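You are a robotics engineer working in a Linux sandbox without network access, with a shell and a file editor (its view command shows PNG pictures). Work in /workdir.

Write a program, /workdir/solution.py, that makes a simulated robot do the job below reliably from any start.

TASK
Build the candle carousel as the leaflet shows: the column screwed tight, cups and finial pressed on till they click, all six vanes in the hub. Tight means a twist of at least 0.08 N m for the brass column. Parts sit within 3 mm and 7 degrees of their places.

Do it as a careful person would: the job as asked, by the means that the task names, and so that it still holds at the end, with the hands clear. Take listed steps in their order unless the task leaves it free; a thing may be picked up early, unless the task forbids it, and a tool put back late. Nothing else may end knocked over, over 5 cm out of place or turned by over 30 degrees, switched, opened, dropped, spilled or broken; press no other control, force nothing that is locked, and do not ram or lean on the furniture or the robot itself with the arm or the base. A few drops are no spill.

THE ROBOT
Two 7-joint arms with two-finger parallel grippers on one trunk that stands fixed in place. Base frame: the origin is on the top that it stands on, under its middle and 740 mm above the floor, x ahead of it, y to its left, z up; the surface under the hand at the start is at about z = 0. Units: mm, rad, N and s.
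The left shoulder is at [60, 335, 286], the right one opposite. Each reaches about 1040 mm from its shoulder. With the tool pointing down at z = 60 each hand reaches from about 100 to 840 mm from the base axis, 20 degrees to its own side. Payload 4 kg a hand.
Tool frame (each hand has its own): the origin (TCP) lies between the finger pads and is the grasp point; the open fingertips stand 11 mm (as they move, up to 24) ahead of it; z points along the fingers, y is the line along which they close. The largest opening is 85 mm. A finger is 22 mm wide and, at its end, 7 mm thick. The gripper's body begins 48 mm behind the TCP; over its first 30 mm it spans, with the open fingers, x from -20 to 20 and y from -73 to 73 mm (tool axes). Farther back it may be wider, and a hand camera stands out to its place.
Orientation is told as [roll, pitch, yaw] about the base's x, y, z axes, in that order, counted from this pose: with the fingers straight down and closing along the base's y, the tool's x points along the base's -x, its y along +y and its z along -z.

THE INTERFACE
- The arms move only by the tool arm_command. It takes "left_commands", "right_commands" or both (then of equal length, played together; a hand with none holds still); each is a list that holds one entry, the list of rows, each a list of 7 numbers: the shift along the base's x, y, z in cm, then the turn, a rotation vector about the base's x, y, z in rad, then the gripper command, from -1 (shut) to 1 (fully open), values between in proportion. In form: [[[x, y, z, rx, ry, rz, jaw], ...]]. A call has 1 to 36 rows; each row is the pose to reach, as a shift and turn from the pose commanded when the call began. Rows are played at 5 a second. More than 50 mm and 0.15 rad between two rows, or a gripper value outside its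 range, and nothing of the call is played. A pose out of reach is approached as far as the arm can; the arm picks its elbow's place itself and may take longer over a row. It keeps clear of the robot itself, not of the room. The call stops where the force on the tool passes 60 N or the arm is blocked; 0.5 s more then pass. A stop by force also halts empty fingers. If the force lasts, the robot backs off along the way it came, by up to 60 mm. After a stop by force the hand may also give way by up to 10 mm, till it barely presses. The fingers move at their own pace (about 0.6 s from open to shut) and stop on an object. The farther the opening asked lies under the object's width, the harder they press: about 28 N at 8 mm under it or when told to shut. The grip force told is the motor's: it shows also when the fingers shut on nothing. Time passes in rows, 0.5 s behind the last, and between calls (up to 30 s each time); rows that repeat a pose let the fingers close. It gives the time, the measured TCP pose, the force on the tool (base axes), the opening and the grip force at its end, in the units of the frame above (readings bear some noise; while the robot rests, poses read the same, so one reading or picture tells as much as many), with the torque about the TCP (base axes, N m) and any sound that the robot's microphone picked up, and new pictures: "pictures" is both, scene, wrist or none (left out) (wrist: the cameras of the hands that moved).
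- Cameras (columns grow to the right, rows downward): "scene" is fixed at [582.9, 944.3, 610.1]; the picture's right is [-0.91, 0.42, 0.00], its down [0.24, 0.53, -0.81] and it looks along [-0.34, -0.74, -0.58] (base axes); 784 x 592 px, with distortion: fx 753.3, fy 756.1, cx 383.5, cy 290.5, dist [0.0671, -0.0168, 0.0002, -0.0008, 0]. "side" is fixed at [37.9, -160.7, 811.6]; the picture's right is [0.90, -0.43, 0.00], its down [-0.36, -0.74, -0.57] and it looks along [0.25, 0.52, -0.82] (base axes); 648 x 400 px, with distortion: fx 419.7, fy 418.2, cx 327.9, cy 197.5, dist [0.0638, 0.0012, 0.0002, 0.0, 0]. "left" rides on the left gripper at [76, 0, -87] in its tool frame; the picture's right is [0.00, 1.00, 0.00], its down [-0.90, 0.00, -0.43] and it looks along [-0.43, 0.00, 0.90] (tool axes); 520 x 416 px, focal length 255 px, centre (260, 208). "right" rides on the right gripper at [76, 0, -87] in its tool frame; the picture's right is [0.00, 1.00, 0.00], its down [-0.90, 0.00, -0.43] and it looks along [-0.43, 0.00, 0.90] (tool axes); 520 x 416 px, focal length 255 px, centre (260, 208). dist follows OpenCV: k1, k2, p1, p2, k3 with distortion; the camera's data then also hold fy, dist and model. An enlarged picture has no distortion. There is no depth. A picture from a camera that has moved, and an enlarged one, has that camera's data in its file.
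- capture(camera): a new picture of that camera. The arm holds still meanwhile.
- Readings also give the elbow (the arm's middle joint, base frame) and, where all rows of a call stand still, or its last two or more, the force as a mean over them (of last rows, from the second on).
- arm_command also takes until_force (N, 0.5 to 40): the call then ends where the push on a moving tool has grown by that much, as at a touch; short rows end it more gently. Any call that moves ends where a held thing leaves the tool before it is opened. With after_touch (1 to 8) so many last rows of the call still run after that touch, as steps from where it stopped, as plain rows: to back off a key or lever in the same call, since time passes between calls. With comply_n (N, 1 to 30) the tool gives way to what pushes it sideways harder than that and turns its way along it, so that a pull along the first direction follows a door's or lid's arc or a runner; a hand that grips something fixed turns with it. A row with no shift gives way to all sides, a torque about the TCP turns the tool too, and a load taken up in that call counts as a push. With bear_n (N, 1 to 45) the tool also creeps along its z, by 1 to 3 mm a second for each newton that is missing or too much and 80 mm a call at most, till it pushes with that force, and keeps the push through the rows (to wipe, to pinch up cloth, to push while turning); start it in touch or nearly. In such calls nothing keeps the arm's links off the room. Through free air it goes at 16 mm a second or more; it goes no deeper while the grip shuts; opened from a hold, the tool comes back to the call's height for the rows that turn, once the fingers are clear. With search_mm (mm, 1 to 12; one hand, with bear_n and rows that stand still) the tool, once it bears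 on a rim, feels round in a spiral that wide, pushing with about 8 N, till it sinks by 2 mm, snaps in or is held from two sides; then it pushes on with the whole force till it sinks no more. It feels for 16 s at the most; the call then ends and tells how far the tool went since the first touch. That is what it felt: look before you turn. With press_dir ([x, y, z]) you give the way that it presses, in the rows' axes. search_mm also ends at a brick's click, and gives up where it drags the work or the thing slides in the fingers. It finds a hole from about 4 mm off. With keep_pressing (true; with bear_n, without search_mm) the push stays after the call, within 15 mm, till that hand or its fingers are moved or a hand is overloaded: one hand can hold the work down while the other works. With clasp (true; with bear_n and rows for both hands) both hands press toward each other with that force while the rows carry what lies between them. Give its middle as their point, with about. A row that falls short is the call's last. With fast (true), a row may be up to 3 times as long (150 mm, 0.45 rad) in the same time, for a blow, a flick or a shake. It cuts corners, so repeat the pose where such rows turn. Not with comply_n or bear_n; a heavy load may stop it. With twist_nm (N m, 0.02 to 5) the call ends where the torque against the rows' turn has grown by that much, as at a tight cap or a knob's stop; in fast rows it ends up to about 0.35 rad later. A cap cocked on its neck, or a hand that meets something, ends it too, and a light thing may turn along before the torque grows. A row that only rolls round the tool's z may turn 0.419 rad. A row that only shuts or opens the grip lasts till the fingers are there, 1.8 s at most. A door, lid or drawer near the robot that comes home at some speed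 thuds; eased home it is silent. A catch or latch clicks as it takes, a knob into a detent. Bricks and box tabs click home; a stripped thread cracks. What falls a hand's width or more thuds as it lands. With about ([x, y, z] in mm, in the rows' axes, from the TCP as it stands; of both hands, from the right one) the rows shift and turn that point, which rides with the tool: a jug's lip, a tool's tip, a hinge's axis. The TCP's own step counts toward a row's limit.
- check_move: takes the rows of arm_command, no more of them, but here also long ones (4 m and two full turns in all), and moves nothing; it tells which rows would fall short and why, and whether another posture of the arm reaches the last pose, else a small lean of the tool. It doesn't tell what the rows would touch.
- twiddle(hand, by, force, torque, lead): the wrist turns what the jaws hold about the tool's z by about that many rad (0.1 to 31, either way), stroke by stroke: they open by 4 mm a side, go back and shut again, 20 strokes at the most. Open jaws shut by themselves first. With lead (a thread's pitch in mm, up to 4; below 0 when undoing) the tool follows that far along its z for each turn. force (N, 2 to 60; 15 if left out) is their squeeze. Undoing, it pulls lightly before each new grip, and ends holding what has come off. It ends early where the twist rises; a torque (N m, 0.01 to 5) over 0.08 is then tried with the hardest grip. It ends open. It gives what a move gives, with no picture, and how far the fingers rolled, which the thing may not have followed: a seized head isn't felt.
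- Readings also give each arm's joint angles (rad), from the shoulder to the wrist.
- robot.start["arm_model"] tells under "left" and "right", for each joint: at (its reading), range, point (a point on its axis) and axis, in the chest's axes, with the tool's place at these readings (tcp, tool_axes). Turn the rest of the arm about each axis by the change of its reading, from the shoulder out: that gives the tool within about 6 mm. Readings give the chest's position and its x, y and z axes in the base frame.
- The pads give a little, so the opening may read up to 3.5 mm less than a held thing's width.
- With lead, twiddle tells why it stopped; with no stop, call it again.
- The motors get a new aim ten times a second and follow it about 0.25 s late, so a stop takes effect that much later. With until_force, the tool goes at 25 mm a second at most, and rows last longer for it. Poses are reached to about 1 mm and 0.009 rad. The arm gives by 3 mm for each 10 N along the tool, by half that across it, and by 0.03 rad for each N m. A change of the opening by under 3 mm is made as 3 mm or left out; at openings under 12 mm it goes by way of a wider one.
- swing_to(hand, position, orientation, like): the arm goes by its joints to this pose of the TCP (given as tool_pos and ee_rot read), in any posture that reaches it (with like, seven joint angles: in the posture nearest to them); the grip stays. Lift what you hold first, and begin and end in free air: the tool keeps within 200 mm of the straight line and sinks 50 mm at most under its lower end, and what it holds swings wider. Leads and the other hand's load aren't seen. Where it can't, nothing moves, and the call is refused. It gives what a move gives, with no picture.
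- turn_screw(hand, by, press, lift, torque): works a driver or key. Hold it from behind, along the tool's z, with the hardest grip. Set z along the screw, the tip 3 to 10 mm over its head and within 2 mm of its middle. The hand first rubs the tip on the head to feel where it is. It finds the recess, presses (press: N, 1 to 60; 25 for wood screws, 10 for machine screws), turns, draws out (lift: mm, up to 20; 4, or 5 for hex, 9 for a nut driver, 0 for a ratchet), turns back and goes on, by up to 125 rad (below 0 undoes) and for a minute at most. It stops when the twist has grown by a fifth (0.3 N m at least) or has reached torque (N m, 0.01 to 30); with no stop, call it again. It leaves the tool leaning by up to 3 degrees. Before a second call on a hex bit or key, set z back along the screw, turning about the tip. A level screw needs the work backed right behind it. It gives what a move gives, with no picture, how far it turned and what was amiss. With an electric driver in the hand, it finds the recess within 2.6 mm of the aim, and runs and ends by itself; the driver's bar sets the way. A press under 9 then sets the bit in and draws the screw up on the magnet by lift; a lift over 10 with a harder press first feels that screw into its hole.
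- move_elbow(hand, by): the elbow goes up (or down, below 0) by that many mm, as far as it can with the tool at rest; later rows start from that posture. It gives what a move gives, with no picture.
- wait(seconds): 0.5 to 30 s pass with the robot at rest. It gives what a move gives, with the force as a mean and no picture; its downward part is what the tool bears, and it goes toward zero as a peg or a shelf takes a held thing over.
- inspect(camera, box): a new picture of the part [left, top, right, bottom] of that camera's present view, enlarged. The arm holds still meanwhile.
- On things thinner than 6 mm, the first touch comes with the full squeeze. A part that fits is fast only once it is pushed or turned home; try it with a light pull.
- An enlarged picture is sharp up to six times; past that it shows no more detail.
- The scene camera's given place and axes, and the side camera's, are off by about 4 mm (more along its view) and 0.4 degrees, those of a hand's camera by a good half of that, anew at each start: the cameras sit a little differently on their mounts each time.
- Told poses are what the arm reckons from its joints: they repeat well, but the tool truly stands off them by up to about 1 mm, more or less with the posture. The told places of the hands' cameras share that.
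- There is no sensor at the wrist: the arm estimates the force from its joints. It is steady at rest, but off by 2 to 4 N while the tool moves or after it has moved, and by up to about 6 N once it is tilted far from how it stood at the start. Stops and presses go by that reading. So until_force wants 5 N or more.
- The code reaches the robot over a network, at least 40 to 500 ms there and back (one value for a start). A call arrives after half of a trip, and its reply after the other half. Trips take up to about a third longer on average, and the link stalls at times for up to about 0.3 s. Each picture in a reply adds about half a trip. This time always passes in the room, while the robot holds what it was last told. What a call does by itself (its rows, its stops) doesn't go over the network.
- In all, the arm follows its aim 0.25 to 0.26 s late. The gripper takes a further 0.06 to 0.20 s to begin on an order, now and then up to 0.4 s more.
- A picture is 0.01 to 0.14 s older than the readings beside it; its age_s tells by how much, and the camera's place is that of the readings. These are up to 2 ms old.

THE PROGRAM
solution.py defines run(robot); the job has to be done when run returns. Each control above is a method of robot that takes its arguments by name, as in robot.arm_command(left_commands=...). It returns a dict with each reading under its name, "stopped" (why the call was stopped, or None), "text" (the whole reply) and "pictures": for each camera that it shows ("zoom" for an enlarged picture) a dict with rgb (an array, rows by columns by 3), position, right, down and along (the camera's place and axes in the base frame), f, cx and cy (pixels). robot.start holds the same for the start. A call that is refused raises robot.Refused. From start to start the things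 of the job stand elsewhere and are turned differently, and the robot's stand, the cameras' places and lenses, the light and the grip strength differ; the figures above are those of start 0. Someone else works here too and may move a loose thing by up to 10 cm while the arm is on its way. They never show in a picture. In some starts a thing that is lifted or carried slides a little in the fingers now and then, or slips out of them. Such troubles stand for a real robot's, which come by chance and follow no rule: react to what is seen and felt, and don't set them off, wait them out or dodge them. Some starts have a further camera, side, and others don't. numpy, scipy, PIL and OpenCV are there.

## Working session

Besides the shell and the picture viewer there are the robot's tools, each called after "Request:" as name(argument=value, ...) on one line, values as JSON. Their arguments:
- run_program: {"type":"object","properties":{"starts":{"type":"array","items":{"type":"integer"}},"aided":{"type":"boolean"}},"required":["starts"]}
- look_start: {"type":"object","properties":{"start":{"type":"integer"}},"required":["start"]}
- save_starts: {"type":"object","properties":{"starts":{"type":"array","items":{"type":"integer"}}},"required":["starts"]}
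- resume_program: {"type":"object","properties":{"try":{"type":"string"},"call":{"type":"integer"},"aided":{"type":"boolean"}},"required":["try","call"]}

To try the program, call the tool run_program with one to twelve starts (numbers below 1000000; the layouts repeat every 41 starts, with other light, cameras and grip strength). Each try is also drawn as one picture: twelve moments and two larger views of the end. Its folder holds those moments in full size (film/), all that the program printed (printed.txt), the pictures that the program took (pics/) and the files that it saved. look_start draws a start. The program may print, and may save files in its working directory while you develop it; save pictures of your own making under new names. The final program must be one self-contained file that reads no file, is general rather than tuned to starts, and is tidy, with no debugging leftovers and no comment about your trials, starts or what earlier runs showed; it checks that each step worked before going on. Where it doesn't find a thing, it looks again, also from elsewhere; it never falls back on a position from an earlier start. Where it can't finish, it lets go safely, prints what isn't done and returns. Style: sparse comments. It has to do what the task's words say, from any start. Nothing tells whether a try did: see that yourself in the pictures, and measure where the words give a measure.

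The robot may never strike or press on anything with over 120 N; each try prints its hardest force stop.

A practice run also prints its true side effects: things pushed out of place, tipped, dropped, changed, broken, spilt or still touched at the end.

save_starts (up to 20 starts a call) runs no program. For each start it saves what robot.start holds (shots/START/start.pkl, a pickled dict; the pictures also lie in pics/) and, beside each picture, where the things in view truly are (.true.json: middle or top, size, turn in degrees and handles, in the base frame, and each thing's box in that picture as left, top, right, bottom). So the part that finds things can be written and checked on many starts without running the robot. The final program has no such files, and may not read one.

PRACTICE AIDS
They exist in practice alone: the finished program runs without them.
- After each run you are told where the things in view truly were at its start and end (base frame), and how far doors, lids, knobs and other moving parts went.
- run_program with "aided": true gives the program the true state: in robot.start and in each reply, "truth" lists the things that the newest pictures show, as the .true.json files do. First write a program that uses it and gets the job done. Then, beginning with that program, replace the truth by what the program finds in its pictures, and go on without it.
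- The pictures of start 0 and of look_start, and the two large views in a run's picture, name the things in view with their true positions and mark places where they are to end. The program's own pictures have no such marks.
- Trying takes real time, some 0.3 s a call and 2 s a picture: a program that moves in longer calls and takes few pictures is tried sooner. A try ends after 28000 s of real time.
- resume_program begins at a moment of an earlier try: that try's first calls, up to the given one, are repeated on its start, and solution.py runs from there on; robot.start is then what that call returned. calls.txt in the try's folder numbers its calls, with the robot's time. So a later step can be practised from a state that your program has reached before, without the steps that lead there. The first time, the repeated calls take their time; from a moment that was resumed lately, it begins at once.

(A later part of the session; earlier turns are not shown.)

```bash
cd /workdir; cat src/b_sight.py
```

```text
# ---------------------------------------------------------------- pictures

# hue, its spread, and the saturation from which a pixel counts in full
COLOURS = {'green': (148, 40, .12), 'red': (3, 20, .45), 'gold': (47, 16, .5), 'wood': (36, 14, .26)}


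def camera_pose(data):
    axes = np.array([data['right'], data['down'], data['along']], float).T
    return frame(data['position'], Rotation.from_matrix(axes).as_matrix())


class Picture:
    def __init__(self, data, pose=None):
        self.rgb = np.asarray(data['rgb'], np.float32)
        pose = camera_pose(data) if pose is None else pose
        self.eye, self.axes = pose[:3, 3], pose[:3, :3]
        self.focal = np.array([data['f'], data.get('fy', data['f'])], float)
        self.centre = np.array([data['cx'], data['cy']], float) - .5
        self.extent = np.array(self.rgb.shape[1::-1])
        if np.any(data.get('dist', 0)):
            K = frame(axes=np.diag([*self.focal, 1]))[:3, :3]
            K[:2, 2] = self.centre
            self.rgb = cv2.undistort(self.rgb, K, np.asarray(data['dist'], float))
        self.cover = []

    def project(self, points):
        local = (np.asarray(points, float) - self.eye) @ self.axes
        return self.centre + self.focal * local[..., :2] / np.maximum(local[..., 2:], 1)

    def rays(self, pixels):
        flat = (np.asarray(pixels, float) - self.centre) / self.focal
        return np.concatenate([flat, np.ones_like(flat[..., :1])], -1) @ self.axes.T

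    def at_height(self, pixels, z):
        rays = self.rays(pixels)
        return self.eye + rays * (z - self.eye[2]) / np.minimum(rays[..., 2:], -1e-3)

    def scale(self, point):
        """Pixels to the millimetre at that point."""
        return self.focal[0] / max((point - self.eye) @ self.axes[:, 2], 1)

    def reach(self, thing, mm):
        """How many pixels an edge may be off; more on a large thing."""
        return max(1.5, round(mm * max(1, thing.shape.size / 55) * self.scale(thing.middle), 1))

    def shows(self, points, others=(), margin=3):
        pixels = self.project(points)
        seen = ((pixels > margin) & (pixels < self.extent - 1 - margin)).all(1)
        for thing in [*self.cover, *others]:
            back = inv(thing.pose)
            seen[seen] = ~thing.shape.hides(apply(back, points[seen]), apply(back, self.eye))
        return seen

    @cached_property
    def edgels(self):
        """Edge points to a fraction of a pixel, in a tree over place and direction."""
        smooth = cv2.GaussianBlur(self.rgb, (0, 0), 1.3)
        gx, gy = (cv2.Sobel(smooth, cv2.CV_32F, *order, scale=1 / 8) for order in ((1, 0), (0, 1)))
        xx, xy, yy = (gx * gx).sum(2), (gx * gy).sum(2), (gy * gy).sum(2)
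        angle = np.arctan2(2 * xy, xx - yy) / 2
        strength = np.sqrt((xx + yy + np.hypot(2 * xy, xx - yy)) / 2)
        strength /= np.sqrt(cv2.GaussianBlur(self.rgb.mean(2), (0, 0), 12) + 15)
        level = strength * 200 / max(np.percentile(strength, 35), 1e-2)
        dx, dy = (np.clip(level * part(angle), -3e4, 3e4).astype(np.int16) for part in (np.cos, np.sin))
        rows, cols = np.nonzero(cv2.Canny(dx, dy, 440, 760, L2gradient=True))
        a = angle[rows, cols]
        normals, places = np.c_[np.cos(a), np.sin(a)], np.c_[cols, rows].astype(float)
        back, here, ahead = (map_coordinates(strength, (places + k * normals).T[::-1], order=1) for k in (-1, 0, 1))
        places += normals * np.clip((back - ahead) / np.minimum(2 * (back - 2 * here + ahead), -1e-9), -1, 1)[:, None]
        return places, np.c_[np.cos(2 * a), np.sin(2 * a)]

    @lru_cache(8)
    def tree(self, reach):
        places, senses = self.edgels
        return cKDTree(np.c_[places / reach, senses * 1.4])

    def match(self, pixels, normals, reach):
        """How well edges of the right direction lie within reach (0 to 1), and which."""
        senses = np.stack([normals[..., 0] ** 2 - normals[..., 1] ** 2, 2 * normals.prod(-1)], -1)
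        senses = np.broadcast_to(senses, pixels.shape)
        miss, index = self.tree(reach).query(np.concatenate([pixels / reach, senses * 1.4], -1),
                                             distance_upper_bound=1)
        return 1 - np.minimum(miss, 1) ** 2, index

    @cached_property
    def tones(self):
        """Hue in degrees and saturation, against the grey of the table."""
        logs = np.log(cv2.GaussianBlur(self.rgb, (0, 0), .7) + 8)
        red, blue = logs[..., 0] - logs[..., 1], logs[..., 2] - logs[..., 1]
        chroma = red - blue / 2 - .866j * blue
        grey = np.append(chroma[abs(chroma) < .14], 0)
        chroma -= np.median(grey.real) + 1j * np.median(grey.imag)
        return np.angle(chroma, deg=True), abs(chroma)

    @lru_cache(8)
    def colour(self, name):
        hue, saturation = self.tones
        middle, width, faint = COLOURS[name]
        near = np.clip((width - abs(wrap(hue - middle, 360))) / (.35 * width), 0, 1)
        return (near * np.clip(2 * saturation / faint - 1, 0, 1)).astype(np.float32)

    def silhouette(self, things, corner=(0, 0), size=None):
        mask = np.zeros(self.extent[::-1] if size is None else (size, size), np.uint8)
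        for thing in things:
            for _, rim in self.outlines(thing):
                cv2.fillConvexPoly(mask, np.round((rim - corner) * 8).astype(np.int32), 1, shift=3)
        return mask

    def outlines(self, thing):
        for piece in thing.shape.pieces:
            pixels = self.project(apply(thing.pose, piece)).astype(np.float32)
            order = cv2.convexHull(pixels, returnPoints=False)[:, 0]
            yield piece[order], pixels[order]

    def edges(self, thing, others=(), step=4):
        """Points on the thing's visible edges, in its own frame, and their normals in the picture."""
        segments = np.concatenate([thing.shape.lines] + [loop(rim) for rim, _ in self.outlines(thing)])
        spans = np.diff(self.project(apply(thing.pose, segments)), axis=1)[:, 0]
        lengths = norm(spans, axis=1) + 1e-9
        points, k = along(segments, lengths, max(min(step, lengths.sum() / 150), lengths.sum() / 900))
        seen = self.shows(apply(thing.pose, points), [thing, *others])
        return points[seen], unit(spans[k][seen])[:, ::-1] * [1, -1]


def nudge(thing, change, axes=np.eye(3)):
    """The thing shifted along the axes and turned about its middle."""
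    about = frame(thing.middle, axes)
    return Thing(thing.shape, about @ shift(*change[:3]) @ turn(*change[3:]) @ inv(about) @ thing.pose)


def agreement(picture, thing, others=()):
    """The share of the thing's edges that the picture bears out."""
    points, normals = picture.edges(thing, others)
    fit, _ = picture.match(picture.project(apply(thing.pose, points)), normals, picture.reach(thing, .6))
    return fit.sum() / (len(points) + 10)


def sweep(picture, thing, others, spread, axes):
    """The best pose on a grid of shifts and turns."""
    step = max(max(spread[:3]) / 8, .5)
    steps = [step] * 3 + [2 * step / thing.shape.size] * 3
    ranges = [np.arange(-int(s / d), int(s / d) + 1) * d for s, d in zip(spread, steps)]
    grid, best = box(*ranges[:3]), (-1, None)
    reach = max(2, round(1.2 * step * picture.scale(thing.middle)))
    for rotation in box(*ranges[3:]):
        turned = nudge(thing, [0, 0, 0, *rotation], axes)
        points, normals = picture.edges(turned, others, 8)
        keep = slice(None, None, len(points) // 150 + 1)
        pixels = picture.project(apply(turned.pose, points[keep]) + (grid @ axes.T)[:, None])
        score = picture.match(pixels, normals[keep], reach)[0].sum(1) / (len(points[keep]) + 10)
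        score *= 1 - .1 * norm(grid, axis=1) / (max(spread[:3]) + 1) - .2 * norm(rotation)
        if score.max() > best[0]:
            best = score.max(), nudge(turned, [*grid[score.argmax()], 0, 0, 0], axes)
    return best[1]


def refine(pictures, thing, others, sigma, axes=np.eye(3), reaches=(1.6, 1.1, .8, .6, .6)):
    """The thing moved so that its edges lie best on those of the pictures."""
    change, sigma = np.zeros(6), np.maximum(sigma, 1e-5)
    steps = np.diag([.1] * 3 + [.002] * 3)
    for reach in reaches:
        rows, sides = [np.diag(1 / sigma)], [-change / sigma]
        now, *nudged = [nudge(thing, change + step, axes) for step in (0, *steps)]
        for picture in pictures:
            points, normals = picture.edges(now, others)
            pixels = picture.project(apply(now.pose, points))
            fit, index = picture.match(pixels, normals, max(2, picture.reach(thing, reach)))
            points, normals, pixels, index, fit = (v[fit > 0] for v in (points, normals, pixels, index, fit))
            slopes = [((picture.project(apply(t.pose, points)) - pixels) * normals).sum(1) for t in nudged]
            weight = fit / (.6 * picture.scale(thing.middle)) * np.sqrt(60 / max(len(fit), 60))
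            rows.append(np.array(slopes).T / steps.sum(1) * weight[:, None])
            sides.append(((picture.edgels[0][index] - pixels) * normals).sum(1) * weight)
        change += np.linalg.lstsq(np.vstack(rows), np.concatenate(sides), rcond=None)[0]
    return nudge(thing, change, axes)


def measure(picture, thing, others=(), spread=(5, 5, 0, 0, 0, .12), sigma=(5, 5, 0, 0, 0, .2), axes=np.eye(3)):
    """The thing's pose fitted to the picture, and how well it agrees.

    The search goes as far as spread in each shift and turn; sigma tells how freely they then give.
    """
    shape, level = thing.shape, np.array([1, 1, 1, 1, 1, 0])
    round_on = thing.shape.period < np.pi and abs(thing.pose[:3, 2] @ axes[:, 2]) > .99
    found = sweep(picture, thing, others, spread * level if round_on else spread, axes)
    if round_on and shape.period and spread[5] > 1:
        found = refine([picture], found, others, sigma * level, axes, (1.6, 1))
        turns = np.arange(-shape.period / 2, shape.period / 2, 2 * DEG)
        found = max((Thing(shape, found.pose @ turn(z=a)) for a in turns), key=lambda t: agreement(picture, t, others))
    found = refine([picture], found, others, sigma * level if round_on and not shape.period else sigma, axes)
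    return found.pose, agreement(picture, found, others)


def fill(picture, thing, others=()):
    """The share of the thing's visible area that has its colour."""
    area = picture.silhouette([thing]) > picture.silhouette([*picture.cover, *others])
    return picture.colour(thing.shape.colour)[area].sum() / (area.sum() + 1)


def sightings(picture, shape, rest, period, hidden):
    """Places where the picture has the silhouette of that shape in that resting pose, with scores."""
    colour = picture.colour(shape.colour) * (1 - hidden)
    height = apply(rest, shape.middle)[2]
    centred = shift(*-apply(rest, shape.middle)[:2]) @ rest
    cell = int(np.clip(shape.size * picture.focal[0] / picture.eye[2] / 2, 8, 40))
    coarse = cv2.blur(colour, (cell, cell))[cell // 2::cell, cell // 2::cell]
    found = []
    for seed in np.argwhere(coarse > .15)[:, ::-1] * cell + cell // 2:
        ground = picture.at_height(seed, height)
        if not in_workspace(ground):
            continue
        half = int(shape.size * picture.scale(ground) * 1.4) + 5
        size, span = 2 * half + 1, 2 * (half + cell // 2 + 1) + 1
        patch = cv2.getRectSubPix(colour + .25 * hidden, (span, span), tuple(map(float, seed)))
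        best = (0,)
        for yaw in np.arange(0, period, 10 * DEG) if period else [0]:
            pose = shift(*ground[:2]) @ turn(z=yaw) @ centred
            inside = picture.silhouette([Thing(shape, pose)], seed - half, size).astype(np.float32)
            border = cv2.dilate(inside, np.ones((7, 7))) - inside
            scores = cv2.matchTemplate(patch, inside / (inside.sum() + 1) - border / (border.sum() + 1), cv2.TM_CCORR)
            _, score, _, place = cv2.minMaxLoc(scores)
            if score > best[0]:
                moved = picture.at_height(seed + place - (span - size) / 2, height) - ground
                best = (score, Thing(shape, shift(*moved) @ pose))
        if best[0] > .4:
            found.append(best)
    distinct = []
    for score, thing in sorted(found, key=lambda f: -f[0]):
        if all(norm(thing.middle - other.middle) > min(12, shape.size) for _, other in distinct):
            distinct.append((score, thing))
    return distinct


def evidence(picture, shape, known):
    """How much each pixel speaks for or against a part of that kind besides the known things."""
    kin = ('gold', 'wood') if shape.colour in ('gold', 'wood') else (shape.colour,)
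    alike = picture.silhouette(picture.cover + [t for t in known if t.shape.colour in (None, *kin)])
    rim = 2 * int(picture.focal[0] / 160) + 1
    cost = .35 - .25 * picture.silhouette(known)
    return np.float32((picture.colour(shape.colour) * (.65 + cost) - cost) * (1 - cv2.dilate(alike, np.ones((rim, rim)))))


def patches(picture, shape, known):
    """The middles of the patches that might be such a part, in pixels."""
    mask = cv2.morphologyEx(np.uint8(evidence(picture, shape, known) > .1), cv2.MORPH_CLOSE, np.ones((3, 3)))
    _, _, stats, middles = cv2.connectedComponentsWithStats(mask)
    found = []
    for (_, _, width, height, area), middle in zip(stats[1:], middles[1:]):
        ground = picture.at_height(middle, 10)
        scale = picture.scale(ground)
        if in_workspace(ground) and area > 7 * shape.size * scale ** 2 and max(width, height) < 4.5 * shape.size * scale:
            found.append(middle)
    return found


def triangulate(first, pixels_a, second, pixels_b):
    """Where the rays through the pixels of two pictures meet, and by how much they miss each other."""
    a, b = unit(first.rays(pixels_a)), unit(second.rays(pixels_b))
    across, step = np.cross(a, b), second.eye - first.eye
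    depth = (np.cross(step, b) * across).sum(1) / ((across ** 2).sum(1) + 1e-9)
    return first.eye + a * depth[:, None], abs(unit(across) @ step)


def free_fit(pictures, shape, middle, known):
    """The pose of a part that lies anyhow round that point, from two pictures, and how well it agrees."""
    weights = [evidence(picture, shape, known) / picture.scale(middle) ** 2 for picture in pictures]
    others = [t for t in known if norm(t.middle - middle) < 200]

    def covers(thing):
        return sum(w[picture.silhouette([thing]) > 0].sum() for picture, w in zip(pictures, weights))

    def climb(thing):
        best = covers(thing)
        for step in (6, 6, 4, 4, 2.5, 1.5, 1):
            for change in np.diag([step] * 3 + [1.5 * step / shape.size] * 3):
                for trial in (nudge(thing, change), nudge(thing, -change)):
                    if (score := covers(trial)) > best:
                        best, thing = score, trial
        return thing

    rolls = range(0, 360, 30) if shape is VANE else [0]
    starts = [Thing(shape, shift(*middle) @ turn(z=yaw * DEG) @ turn(y=pitch * DEG) @ turn(x=roll * DEG)
                    @ shift(*-shape.skin().mean(0)))
              for yaw, pitch, roll in product(range(0, 360, 20), (-30, 0, 30) if shape is VANE else range(0, 181, 30), rolls)]
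    distinct = []
    for thing in sorted(starts, key=covers, reverse=True):
        axes = slice(0 if shape is VANE else 2, 3)
        if len(distinct) < 16 and all(norm(thing.pose[:3, axes] - t.pose[:3, axes]) > .6 for t in distinct):
            distinct.append(thing)
    fits = [refine(pictures, climb(thing), others, (3, 3, 3, .3, .3, .3), reaches=(3, 3, 2, 2, 1.4, 1, .7, .6))
            for thing in distinct]
    marks = [np.mean([agreement(picture, thing, others) for picture in pictures]) for thing in fits]
    areas = np.array([covers(thing) for thing in fits])
    best = np.argmax(marks + .3 * areas / max(areas.max(), 1))
    return fits[best], marks[best]


def find_leaflet(first, second):
    """The leaning leaflet as a wedge, from print that two pictures share; None if there is too little."""
    sift, features = cv2.SIFT_create(contrastThreshold=.02), []
    for picture in (first, second):
        grey = cv2.normalize(picture.rgb.mean(2), None, 0, 255, cv2.NORM_MINMAX).astype(np.uint8)
        features.append(sift.detectAndCompute(grey, 1 - picture.silhouette(picture.cover)))
    (keys_a, codes_a), (keys_b, codes_b) = features
    if min(len(keys_a), len(keys_b)) < 10:
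        return None
    pairs = cv2.BFMatcher(crossCheck=True).match(codes_a, codes_b)
    points, miss = triangulate(first, [keys_a[p.queryIdx].pt for p in pairs],
                               second, [keys_b[p.trainIdx].pt for p in pairs])
    points = points[(miss < 3) & (points[:, 2] > 10) & (points[:, 2] < 300)]
    best, random = points[:0], np.random.default_rng(0)
    for p, q, r in random.choice(points, (600, 3)) if len(points) else ():
        normal = unit(np.cross(q - p, r - p))
        on = points[abs((points - p) @ normal) < 4]
        if .15 < abs(normal[2]) < .7 and len(on) > len(best):
            best = on
    if len(best) < 12:
        return None
    middle = best.mean(0)
    normal = np.linalg.svd(best - middle)[2][2]
    normal *= np.sign(normal[2])
    slope = normal[2] / norm(normal[:2])
    pose = shift(*middle[:2]) @ turn(z=bearing(normal)) @ shift(middle[2] * slope)
    sides = apply(inv(pose), best)[:, 1]
    ends = sides.max() - 440, sides.min() + 440
    wedge = [(x, y, z) for x, z in ((2, 0), (2 - 300 * slope, 300), (-300 * slope - 60, 0)) for y in ends]
    return Thing(Shape('leaflet', None, [np.array(wedge)]), pose)
```

```bash
cd /workdir; cat src/c_arm.py
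```

```text
# ---------------------------------------------------------------- arms

UPPER_ARM, FOREARM, WRIST = 420.8, 314.3, 309.5


class Mishap(Exception):
    """Something went wrong that a fresh look, near that place, and another go may mend."""

    def __init__(self, text, near=None):
        super().__init__(text)
        self.near = near


def tool_pose(point, yaw, lean=0):
    return shift(*point) @ turn(z=yaw) @ FINGERS_DOWN @ turn(y=lean)


def lean_and_yaw(pose):
    lean = between(-UP, pose[:3, 2])
    return lean, bearing(-(turn(*-lean) @ pose)[:3, 0])


def slant(pose):
    """How far the fingers point away from straight down."""
    return np.pi - tilt(pose)


def backed(tool, part):
    """The tool drawn back along its axis till the fingertips are clear of the part."""
    nearest = min(apply(inv(tool), member.corners())[:, 2].min() for member in part.family())
    return tool @ shift(z=min(nearest - 38, -30))


class Arm:
    def __init__(self, robot, side):
        self.robot, self.side, start = robot, side, robot.start
        joints = start['arm_model'][side]['point']
        self.shoulder = np.add(start['chest position'], [*joints[0][:2], joints[1][2]])
        self.asked, self.load, self.sounds, self.misses = 85, None, '', 0
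        self.note(start)
        self.lens = start['pictures'][side]
        self.mount = inv(self.pose) @ camera_pose(self.lens)
        self.calibrated = self.pressing = False

    def note(self, reply):
        axes = Rotation.from_euler('xyz', reply[f'{self.side}_ee_rot']).as_matrix()
        self.pose = frame(reply[f'{self.side}_tool_pos'], axes) @ FINGERS_DOWN
        self.opening, self.elbow = reply[f'{self.side}_opening'], np.array(reply[f'{self.side}_elbow'])
        self.sounds += str(reply.get('heard', ''))
        if self.load and (self.opening < self.held_at - min(2.5, self.held_at / 2)
                          or 'left the tool' in (reply['stopped'] or '')):
            part, self.load = self.held()[0], None
            raise Mishap(f'the {part.shape.name} slipped out of the fingers', part.middle)
        return reply

    def hold(self, thing):
        self.load, self.held_at, self.misses = Thing(thing.shape, inv(self.pose) @ thing.pose), self.opening, 0

    def held(self, pose=None):
        pose = self.pose if pose is None else pose
        return [Thing(self.load.shape, pose @ self.load.pose)] if self.load else []

    def wrist(self, pose):
        return apply(pose, (0, 0, -WRIST)) - self.shoulder

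    def forearm(self, pose):
        """The direction from the elbow to the wrist, with the elbow up."""
        wrist = self.wrist(pose)
        dip = np.arccos(np.clip((FOREARM ** 2 + wrist @ wrist - UPPER_ARM ** 2) / (2 * FOREARM * norm(wrist)), -1, 1))
        return np.cos(dip) * unit(wrist) + np.sin(dip) * np.cross(unit(np.cross(UP, wrist)), unit(wrist))

    def limbs(self, pose, opening):
        wrist, limbs = apply(pose, (0, 0, -WRIST)), [Thing(hand(round(opening)), pose)]
        if wrist[2] < 360:
            limbs.append(Thing(LOWER_ARM, shift(*wrist) @ turn(*between(UP, -self.forearm(pose)))))
        return limbs

    def roll(self, pose):
        """How far the last joint stands from the middle of its range."""
        return wrap(lean_and_yaw(pose)[1] - bearing(self.wrist(pose)) - np.pi)

    def slack(self, point):
        """How far inside the arm's reach a point lies, with the fingers down."""
        span = norm(point + WRIST * UP - self.shoulder)
        return min(span - 249, 724 - span)

    def reaches(self, pose, most_roll=160 * DEG):
        return (249 < norm(self.wrist(pose)) < 724 and abs(self.roll(pose)) <= most_roll
                and self.forearm(pose) @ pose[:3, 2] > np.cos(114 * DEG))

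    def mark(self, tool, opening, clearance, back=40, lift=20):
        """Rates a pose of the hand by the room round it and behind it; below 0 it is of no use."""
        poses = [tool, tool @ shift(z=-back)]
        if (slant(tool) > 57 * DEG or not all(self.reaches(p) for p in (*poses, shift(z=lift) @ tool))
                or Thing(hand(round(opening)), tool).bottom() < 1):
            return -99
        room = min(clearance(*self.limbs(p, opening)) for p in poses[:1 + (slant(tool) > .1)])
        return min(room, 12) - 1 - abs(self.roll(tool)) / 3

    def way(self, a, b, step=40, angle=.13):
        """Poses from a to b; the hand turns the way round that its last joint allows."""
        (lean_a, yaw_a), (lean_b, yaw_b) = lean_and_yaw(a), lean_and_yaw(b)
        yaw = wrap(yaw_b - yaw_a)
        if abs(yaw) > .2:
            yaw = self.roll(b) - self.roll(a) + wrap(bearing(self.wrist(b)) - bearing(self.wrist(a)))
        move, lean = b[:3, 3] - a[:3, 3], lean_b - lean_a
        count = int(max(norm(move) / step, (abs(yaw) + norm(lean)) / angle)) + 1
        return [shift(*a[:3, 3] + t * move) @ turn(*lean_a + t * lean) @ turn(z=yaw_a + t * yaw) @ FINGERS_DOWN
                for t in np.arange(1, count + 1) / count]

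    def rows(self, poses):
        turns = Rotation.from_matrix([p[:3, :3] @ self.pose[:3, :3].T for p in poses]).as_rotvec()
        for k in range(1, len(turns)):
            if norm(turns[k] - turns[k - 1]) > np.pi:
                turns[k] -= 2 * np.pi * unit(turns[k])
        shifts = [(p[:3, 3] - self.pose[:3, 3]) / 10 for p in poses]
        return np.c_[shifts, turns, np.full(len(poses), self.asked / 42.5 - 1)].tolist()

    def allows(self, *goals):
        poses = [p for a, b in zip((self.pose, *goals), goals) for p in self.way(a, b, 90, .5)]
        reply = self.robot.check_move(**{f'{self.side}_commands': [self.rows(poses)]})
        return 'every row is in reach' in reply['text']

    def play(self, poses, **options):
        """Runs through the poses; tells why the arm was stopped, if it was."""
        while poses:
            rows = list(takewhile(lambda row: norm(row[3:6]) < 3, self.rows(poses[:36])))
            reply = self.note(self.robot.arm_command(**{f'{self.side}_commands': [rows]}, **options))
            if reply['stopped']:
                return reply['stopped']
            poses = poses[len(rows):]

    def move(self, *goals, step=None):
        step = step or (25 if self.load else 40)
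        poses = [p for a, b in zip((self.pose, *goals), goals) if a is not b for p in [*self.way(a, b, step), b]]
        stopped = self.play(poses)
        if stopped:
            raise Mishap(f'the {self.side} arm was stopped: {stopped}')

    def raise_elbow(self):
        if abs((self.elbow - self.shoulder) @ unit(np.cross(UP, self.wrist(self.pose)))) > 70:
            self.note(self.robot.move_elbow(hand=self.side, by=200))

    def error(self, goal):
        """How far the fingertips are from where they should be."""
        return norm(apply(self.pose, (0, 0, 30)) - apply(goal, (0, 0, 30)))

    def settle(self, goal):
        for _ in range(4):
            self.move(goal, step=20)
            if self.error(goal) < .45:
                break

    def feel(self, goal, force, step=4):
        """Goes to the goal unless it touches something first."""
        return bool(self.play([*self.way(self.pose, goal, step), goal], until_force=force))

    def grip(self, opening):
        self.asked = opening
        if opening:
            self.load = None
        self.play([self.pose])

    def picture(self, data, pose):
        picture = Picture(data, pose @ self.mount)
        picture.cover = [Thing(fingers(round(self.opening)), pose), *self.held(pose)]
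        return picture

    def look(self, points=None, margin=8):
        """A picture of the hand's camera, enlarged round the points."""
        if points is None:
            return self.picture(self.robot.capture(camera=self.side)['pictures'][self.side], self.pose)
        whole = self.picture(self.lens, self.pose)
        pixels = np.clip(whole.project(points), 0, whole.extent)
        half = np.ptp(pixels, axis=0) / 2 + margin * whole.scale(np.mean(points, 0))
        half = whole.extent * np.clip((half / whole.extent).max(), .11, .5)
        middle = np.clip((pixels.min(0) + pixels.max(0)) / 2, half, whole.extent - half)
        corners = [int(round(v)) for v in (*middle - half, *middle + half)]
        return self.picture(self.robot.inspect(camera=self.side, box=corners)['pictures']['zoom'], self.pose)

    def calibrate(self):
        """Finds where the camera truly sits, from the pads in its picture."""
        pads = Thing(pad_sides(85.2), self.pose)
        picture = self.look(pads.corners())
        picture.cover = []
        seen, agrees = measure(picture, pads, (), (8, 7, 9, 0, 0, 0), (3, 3, 3, 0, 0, 0), self.pose[:3, :3])
        if agrees > .6:
            self.mount, self.calibrated = inv(seen) @ self.pose @ self.mount, True
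```

```bash
cd /workdir; cat src/d_bench.py
```

```text
# ---------------------------------------------------------------- what is on the table

COUNTS = {BASE: 1, COLUMN: 1, CUP: 3, CANDLE: 3, HUB: 1, FINIAL: 1, VANE: 6}
RACKED = {CANDLE: shift(z=5), VANE: shift(z=8) @ turn(y=2 * DEG)}

VIEWS = {'left': [(290, 450, 360, -45, -12), (375, 535, 360, -45, -12), (330, 470, 330, -135, 0),
                  (480, 480, 330, -60, 0), (400, 400, 350, -225, 0), (330, 280, 340, -135, 0)],
         'right': [(170, 110, 280, -135, 0), (120, 110, 240, -45, 0), (250, 160, 330, -225, 0)]}
PARKING = {'left': tool_pose((350, 600, 340), -45 * DEG), 'right': tool_pose((190, -110, 360), -90 * DEG)}


class Bench:
    """Keeps track of the things on the table and moves the hands among them."""

    def __init__(self, robot):
        self.left, self.right = self.arms = Arm(robot, 'left'), Arm(robot, 'right')
        self.fixtures = [Thing(PEDESTAL, shift(*arm.shoulder[:2])) for arm in self.arms]
        self.loose, self.racks, self.leaflet, self.ground = [], [], None, None
        self.base, self.hint = Thing(BASE, np.eye(4)), None

    def things(self, but=()):
        known = [member for thing in self.loose for member in thing.family()]
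        return [t for t in known + self.racks + self.fixtures + [self.leaflet] if t and t not in but]

    def missing(self, shape):
        known = self.loose + self.base.family()[1:] + self.left.held() + self.right.held()
        return COUNTS[shape] - sum(thing.shape is shape for thing in known)

    def screens(self, thing):
        """What may hide parts of the thing."""
        foot = thing.pose[:3, 3]
        racked = thing.shape in RACKED and tilt(thing.pose) < .1 and 2 < foot[2] < 12
        near = [t for t in self.things(but=[thing]) if norm(t.middle - thing.middle) < 200]
        return near + ([rack(foot, foot + thing.pose[:3, 1] / 100)] if racked else [])

    # ------------------------------------------------------------ moving

    def room(self, but=(), extra=()):
        """A function that tells how far some bodies stay from everything else."""
        points = np.vstack([t.skin() for t in self.things([self.leaflet, *but]) + list(extra)])

        def clearance(*bodies):
            gaps = [body.gap(points) for body in bodies]
            if self.leaflet:
                gaps += [self.leaflet.gap(body.skin()) - 4 for body in bodies]
            return min(gaps)
        return clearance

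    def route(self, arm, goal, opening, then=()):
        """The corners of the shortest way to the goal that is clear and in reach, or None."""
        other = self.right if arm is self.left else self.left
        if goal is not PARKING[arm.side] and not other.pressing:
            self.park(other)
        clearance = self.room(extra=[Thing(hand(round(other.opening)), other.pose)])

        def gap(pose, width=opening):
            if not arm.reaches(pose, np.pi):
                return -99
            bodies = arm.limbs(pose, width) + arm.held(pose)
            return min(clearance(*bodies), *(body.bottom() + 7 for body in bodies))

        def exits(pose, width):
            least, found = min(9, gap(pose, width) - 2), [(0, pose)]
            for way in [UP] + [-pose[:3, 2]] * int(slant(pose) > .1):
                steps = ((far, shift(*far * way) @ pose) for far in (12, 25, 50, 80, 120, 170, 230))
                found += takewhile(lambda step: gap(step[1], width) > least, steps)
            found = [step for step in found if min(gap(step[1]), gap(step[1], width)) > 9]
            if self.hint is None or not found:
                return found
            return [step for step in found if step[1][2, 3] >= min(225, max(s[1][2, 3] for s in found))]

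        pairs = sorted(product(exits(arm.pose, arm.opening), exits(goal, opening)), key=lambda p: p[0][0] + p[1][0])
        clear = ([a, b, goal] for (_, a), (_, b) in pairs if all(gap(p) > 9 for p in arm.way(a, b, 15, .15)))
        return next((corners for corners in islice(clear, 0, 24, 3) if arm.allows(*corners, *then)), None)

    def travel(self, arm, goal, opening=None):
        width = arm.opening if opening is None else opening
        corners = self.route(arm, goal, width)
        if not corners:
            self.park(arm, afresh=True)
            corners = self.route(arm, goal, width)
        if not corners:
            raise Mishap(f'the {arm.side} hand has no clear way')
        if opening not in (None, arm.asked):
            arm.move(corners.pop(0))
            arm.grip(opening)
        arm.move(*corners)
        arm.raise_elbow()
        if arm.error(goal) > 1.5:
            arm.move(goal)
        if arm.error(goal) > 8:
            raise Mishap(f'the {arm.side} hand fell short')

    def parked(self, arm):
        return arm.error(PARKING[arm.side]) < 30

    def park(self, arm, afresh=False):
        """Takes the arm out of the way; where no straight way will do, by its joints and high up."""
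        goal = PARKING[arm.side]
        if self.parked(arm) and not afresh:
            return
        arm.raise_elbow()
        corners = self.route(arm, goal, arm.opening)
        if corners:
            arm.move(*corners)
        else:
            top = shift(*-60 * arm.pose[:3, 2]) @ arm.pose
            arm.move(top, shift(*-80 * unit(arm.wrist(top)[:2]), max(0, 380 - top[2, 3])) @ top)
            if arm.pose[2, 3] < 300:
                raise Mishap(f'the {arm.side} hand has no clear way')
            angles = Rotation.from_matrix((goal @ FINGERS_DOWN)[:3, :3]).as_euler('xyz')
            arm.note(arm.robot.swing_to(hand=arm.side, position=goal[:3, 3].tolist(), orientation=angles.tolist()))
        arm.raise_elbow()

    # ------------------------------------------------------------ looking

    def rounds(self, *arms):
        return [(arm, tool_pose((x, y, z), yaw * DEG, lean * DEG))
                for arm in arms for x, y, z, yaw, lean in VIEWS[arm.side]]

    def views_of(self, point):
        """Arms and poses that look at a place from four sides."""
        for side in np.array([135, -45, 45, -135]) * DEG:
            pose = shift(*point[:2]) @ turn(z=side) @ tool_pose((45, 0, 255), np.pi)
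            for arm in sorted(self.arms, key=self.parked):
                if not arm.load and arm.mark(pose, 85, self.room(), 0, 0) > 8 and self.route(arm, pose, 85):
                    yield arm, pose
                    break

    def view(self, arm, pose):
        self.travel(arm, pose, None if arm.load else 85)
        if not arm.calibrated and not arm.load:
            arm.calibrate()
        return arm.look()

    def survey(self):
        """Finds the leaflet, the parts and the stretch of table that they stand on."""
        for arm in self.arms:
            arm.move(shift(z=max(0, 360 - arm.pose[2, 3])) @ arm.pose)
        for arm in reversed(self.arms):
            arm.move(PARKING[arm.side])
            arm.raise_elbow()
        pictures = []
        for arm, pose in self.rounds(self.left):
            pictures.append(self.view(arm, pose))
            for earlier in reversed(pictures[:-1]):
                self.leaflet = self.leaflet or find_leaflet(earlier, pictures[-1])
            if self.leaflet:
                break
        shapes = [shape for shape in COUNTS if shape is not VANE]
        self.take_in(self.left, pictures[-1], shapes)
        self.search(shapes, self.rounds(self.left, self.right))
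        self.search([VANE], self.rounds(self.right, self.left))
        if len(self.loose) < 5:
            raise Mishap('the parts are not in sight')
        self.ground = ConvexHull([thing.middle[:2] for thing in self.loose]).equations

    def search(self, shapes, views):
        """Goes through the views till all parts of these shapes are known."""
        views = iter(views)
        while any(map(self.missing, shapes)) and (view := next(views, None)):
            picture = self.view(*view)
            self.take_in(view[0], picture, shapes)
            if self.hint is not None:
                self.find_strays(view[0], picture, [shape for shape in shapes if shape is not BASE])

    def take_in(self, arm, picture, shapes):
        """Forgets what is no longer in its place, and adds the missing parts that stand upright in the picture."""
        for thing in list(self.loose):
            others = self.screens(thing)
            if picture.shows(thing.skin(), others).mean() > .6 and fill(picture, thing, others) < .1:
                self.loose.remove(thing)
        hidden = picture.silhouette(picture.cover + self.things()).astype(np.float32)
        found, closeups = [], []
        for shape in filter(self.missing, shapes):
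            rest = RACKED.get(shape, np.eye(4))
            visible = shape.above(20 - rest[2, 3]) if shape in RACKED else shape
            found += [(score, Thing(shape, thing.pose)) for score, thing in
                      sightings(picture, visible, rest, (shape is VANE) * 2 * np.pi, hidden)[:self.missing(shape) * 2 + 4]]
        for _, thing in sorted(found, key=lambda f: -f[0]):
            skin = thing.skin()
            if not self.missing(thing.shape) or any(t.gap(skin) < -1 for t in self.things(but=self.racks)):
                continue
            if thing.shape in RACKED and self.hint is not None and all(r.gap(skin) > 0 for r in self.racks):
                continue
            if picture.shows(skin).mean() > .6:
                closeup = next((c for c in closeups if (abs(c.project(skin) / c.extent - .5) < .48).all()
                                and c.scale(thing.middle) * thing.shape.size > 35), None)
                if closeup is None:
                    closeups.append(closeup := arm.look(skin, 25))
                self.add(closeup, thing)

    def add(self, picture, thing):
        if thing.shape is BASE:
            self.base.move_to(shift(*thing.pose[:2, 3]) @ turn(z=bearing(self.base.pose[:3, 0])))
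            thing = self.base
        least = .45 if self.hint is None or thing is self.base else .55
        if not self.confirm(picture, thing, least, spread=(7, 7, 0, 0, 0, .25 if thing.shape is VANE else np.pi)):
            return
        if thing is self.base:
            turns = [Thing(thing.whole().shape, thing.pose @ turn(z=k * BASE.period)) for k in range(3)]
            thing.move_to(max(turns, key=lambda t: agreement(picture, t)).pose)
        if fill(picture, thing, self.screens(thing)) > .15:
            for other in self.loose:
                if thing.shape in RACKED and other.shape is thing.shape and apart(thing.pose, other.pose) < 70:
                    self.racks.append(rack(other.pose[:3, 3], thing.pose[:3, 3]))
            self.loose.append(thing)

    def find_strays(self, arm, picture, shapes):
        """Measures, from two sides, what has the colour of a missing part and lies anyhow."""
        spots = [(shape, pixel, picture.at_height(pixel, 10))
                 for shape in filter(self.missing, shapes) for pixel in patches(picture, shape, self.things())]
        spots = sorted(spots, key=lambda spot: norm(spot[2][:2] - self.hint[:2]))[:3]
        if not spots:
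            return
        around = spots[0][2] + ring(25, 0, 8)
        poses = [shift(*offset) @ arm.pose for offset in ring(100, 0, 8)]
        poses.sort(key=lambda p: norm(p[:3, 3] - spots[0][2]) / 300 - arm.picture(arm.lens, p).shows(around, self.things()).sum())
        aside = next((p for p in poses if arm.mark(p, 85, self.room(), 0, 0) > 8 and arm.allows(p)), None)
        if aside is None:
            return
        closeups = [arm.look([point], 1.5 * shape.size + 10) for shape, _, point in spots]
        second = self.view(arm, aside)
        for (shape, pixel, _), closeup in zip(spots, closeups):
            again = patches(second, shape, self.things())
            if not again or not self.missing(shape):
                continue
            points, miss = triangulate(picture, [pixel], second, again)
            miss[abs(points[:, 2] - 100) > 125] = 99
            if miss.min() < shape.size / 2:
                middle = points[miss.argmin()]
                pair = closeup, arm.look([middle], 1.2 * shape.size + 10)
                thing, agrees = free_fit(pair, shape, middle, self.things())
                if agrees > .4:
                    self.adopt(thing, (pair[0].eye + pair[1].eye) / 2)

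    def adopt(self, thing, eye):
        """Notes a stray part, set exactly on the table, a rack or the base if it nearly is."""
        for level in (0, 20):
            if abs(thing.bottom() - level) < 4:
                if tilt(thing.pose) < .12:
                    thing = nudge(thing, [0, 0, 0, *between(thing.pose[:3, 2], UP)])
                ray = thing.middle - eye
                thing = nudge(thing, [*ray * (level - thing.bottom()) / ray[2], 0, 0, 0])
        self.loose.append(thing)

    def confirm(self, picture, thing, least, **how):
        """Measures the thing in the picture; False if it is not there."""
        model, others = thing, self.screens(thing)
        if thing is self.base:
            model, others = thing.whole(), [t for t in others if t not in thing.family()]
        pose, agrees = measure(picture, model, others, **how)
        if agrees > least:
            thing.move_to(pose)
        return agrees > least

    def check(self, arm, thing, picture=None):
        """Measures a thing from close by."""
        wobble = .05 * (thing.shape is HUB and thing not in self.loose or tilt(thing.pose) > .12)
        if not self.confirm(picture or arm.look(thing.corners()), thing, .42, sigma=(5, 5, 0, wobble, wobble, .2),
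                            spread=(5, 5, 0, 0, 0, np.pi if thing.shape is HUB and tilt(thing.pose) < .12 else .1)):
            self.loose.remove(thing if thing in self.loose else self.base)
            raise Mishap(f'the {thing.shape.name} is not where it was', thing.middle)
```

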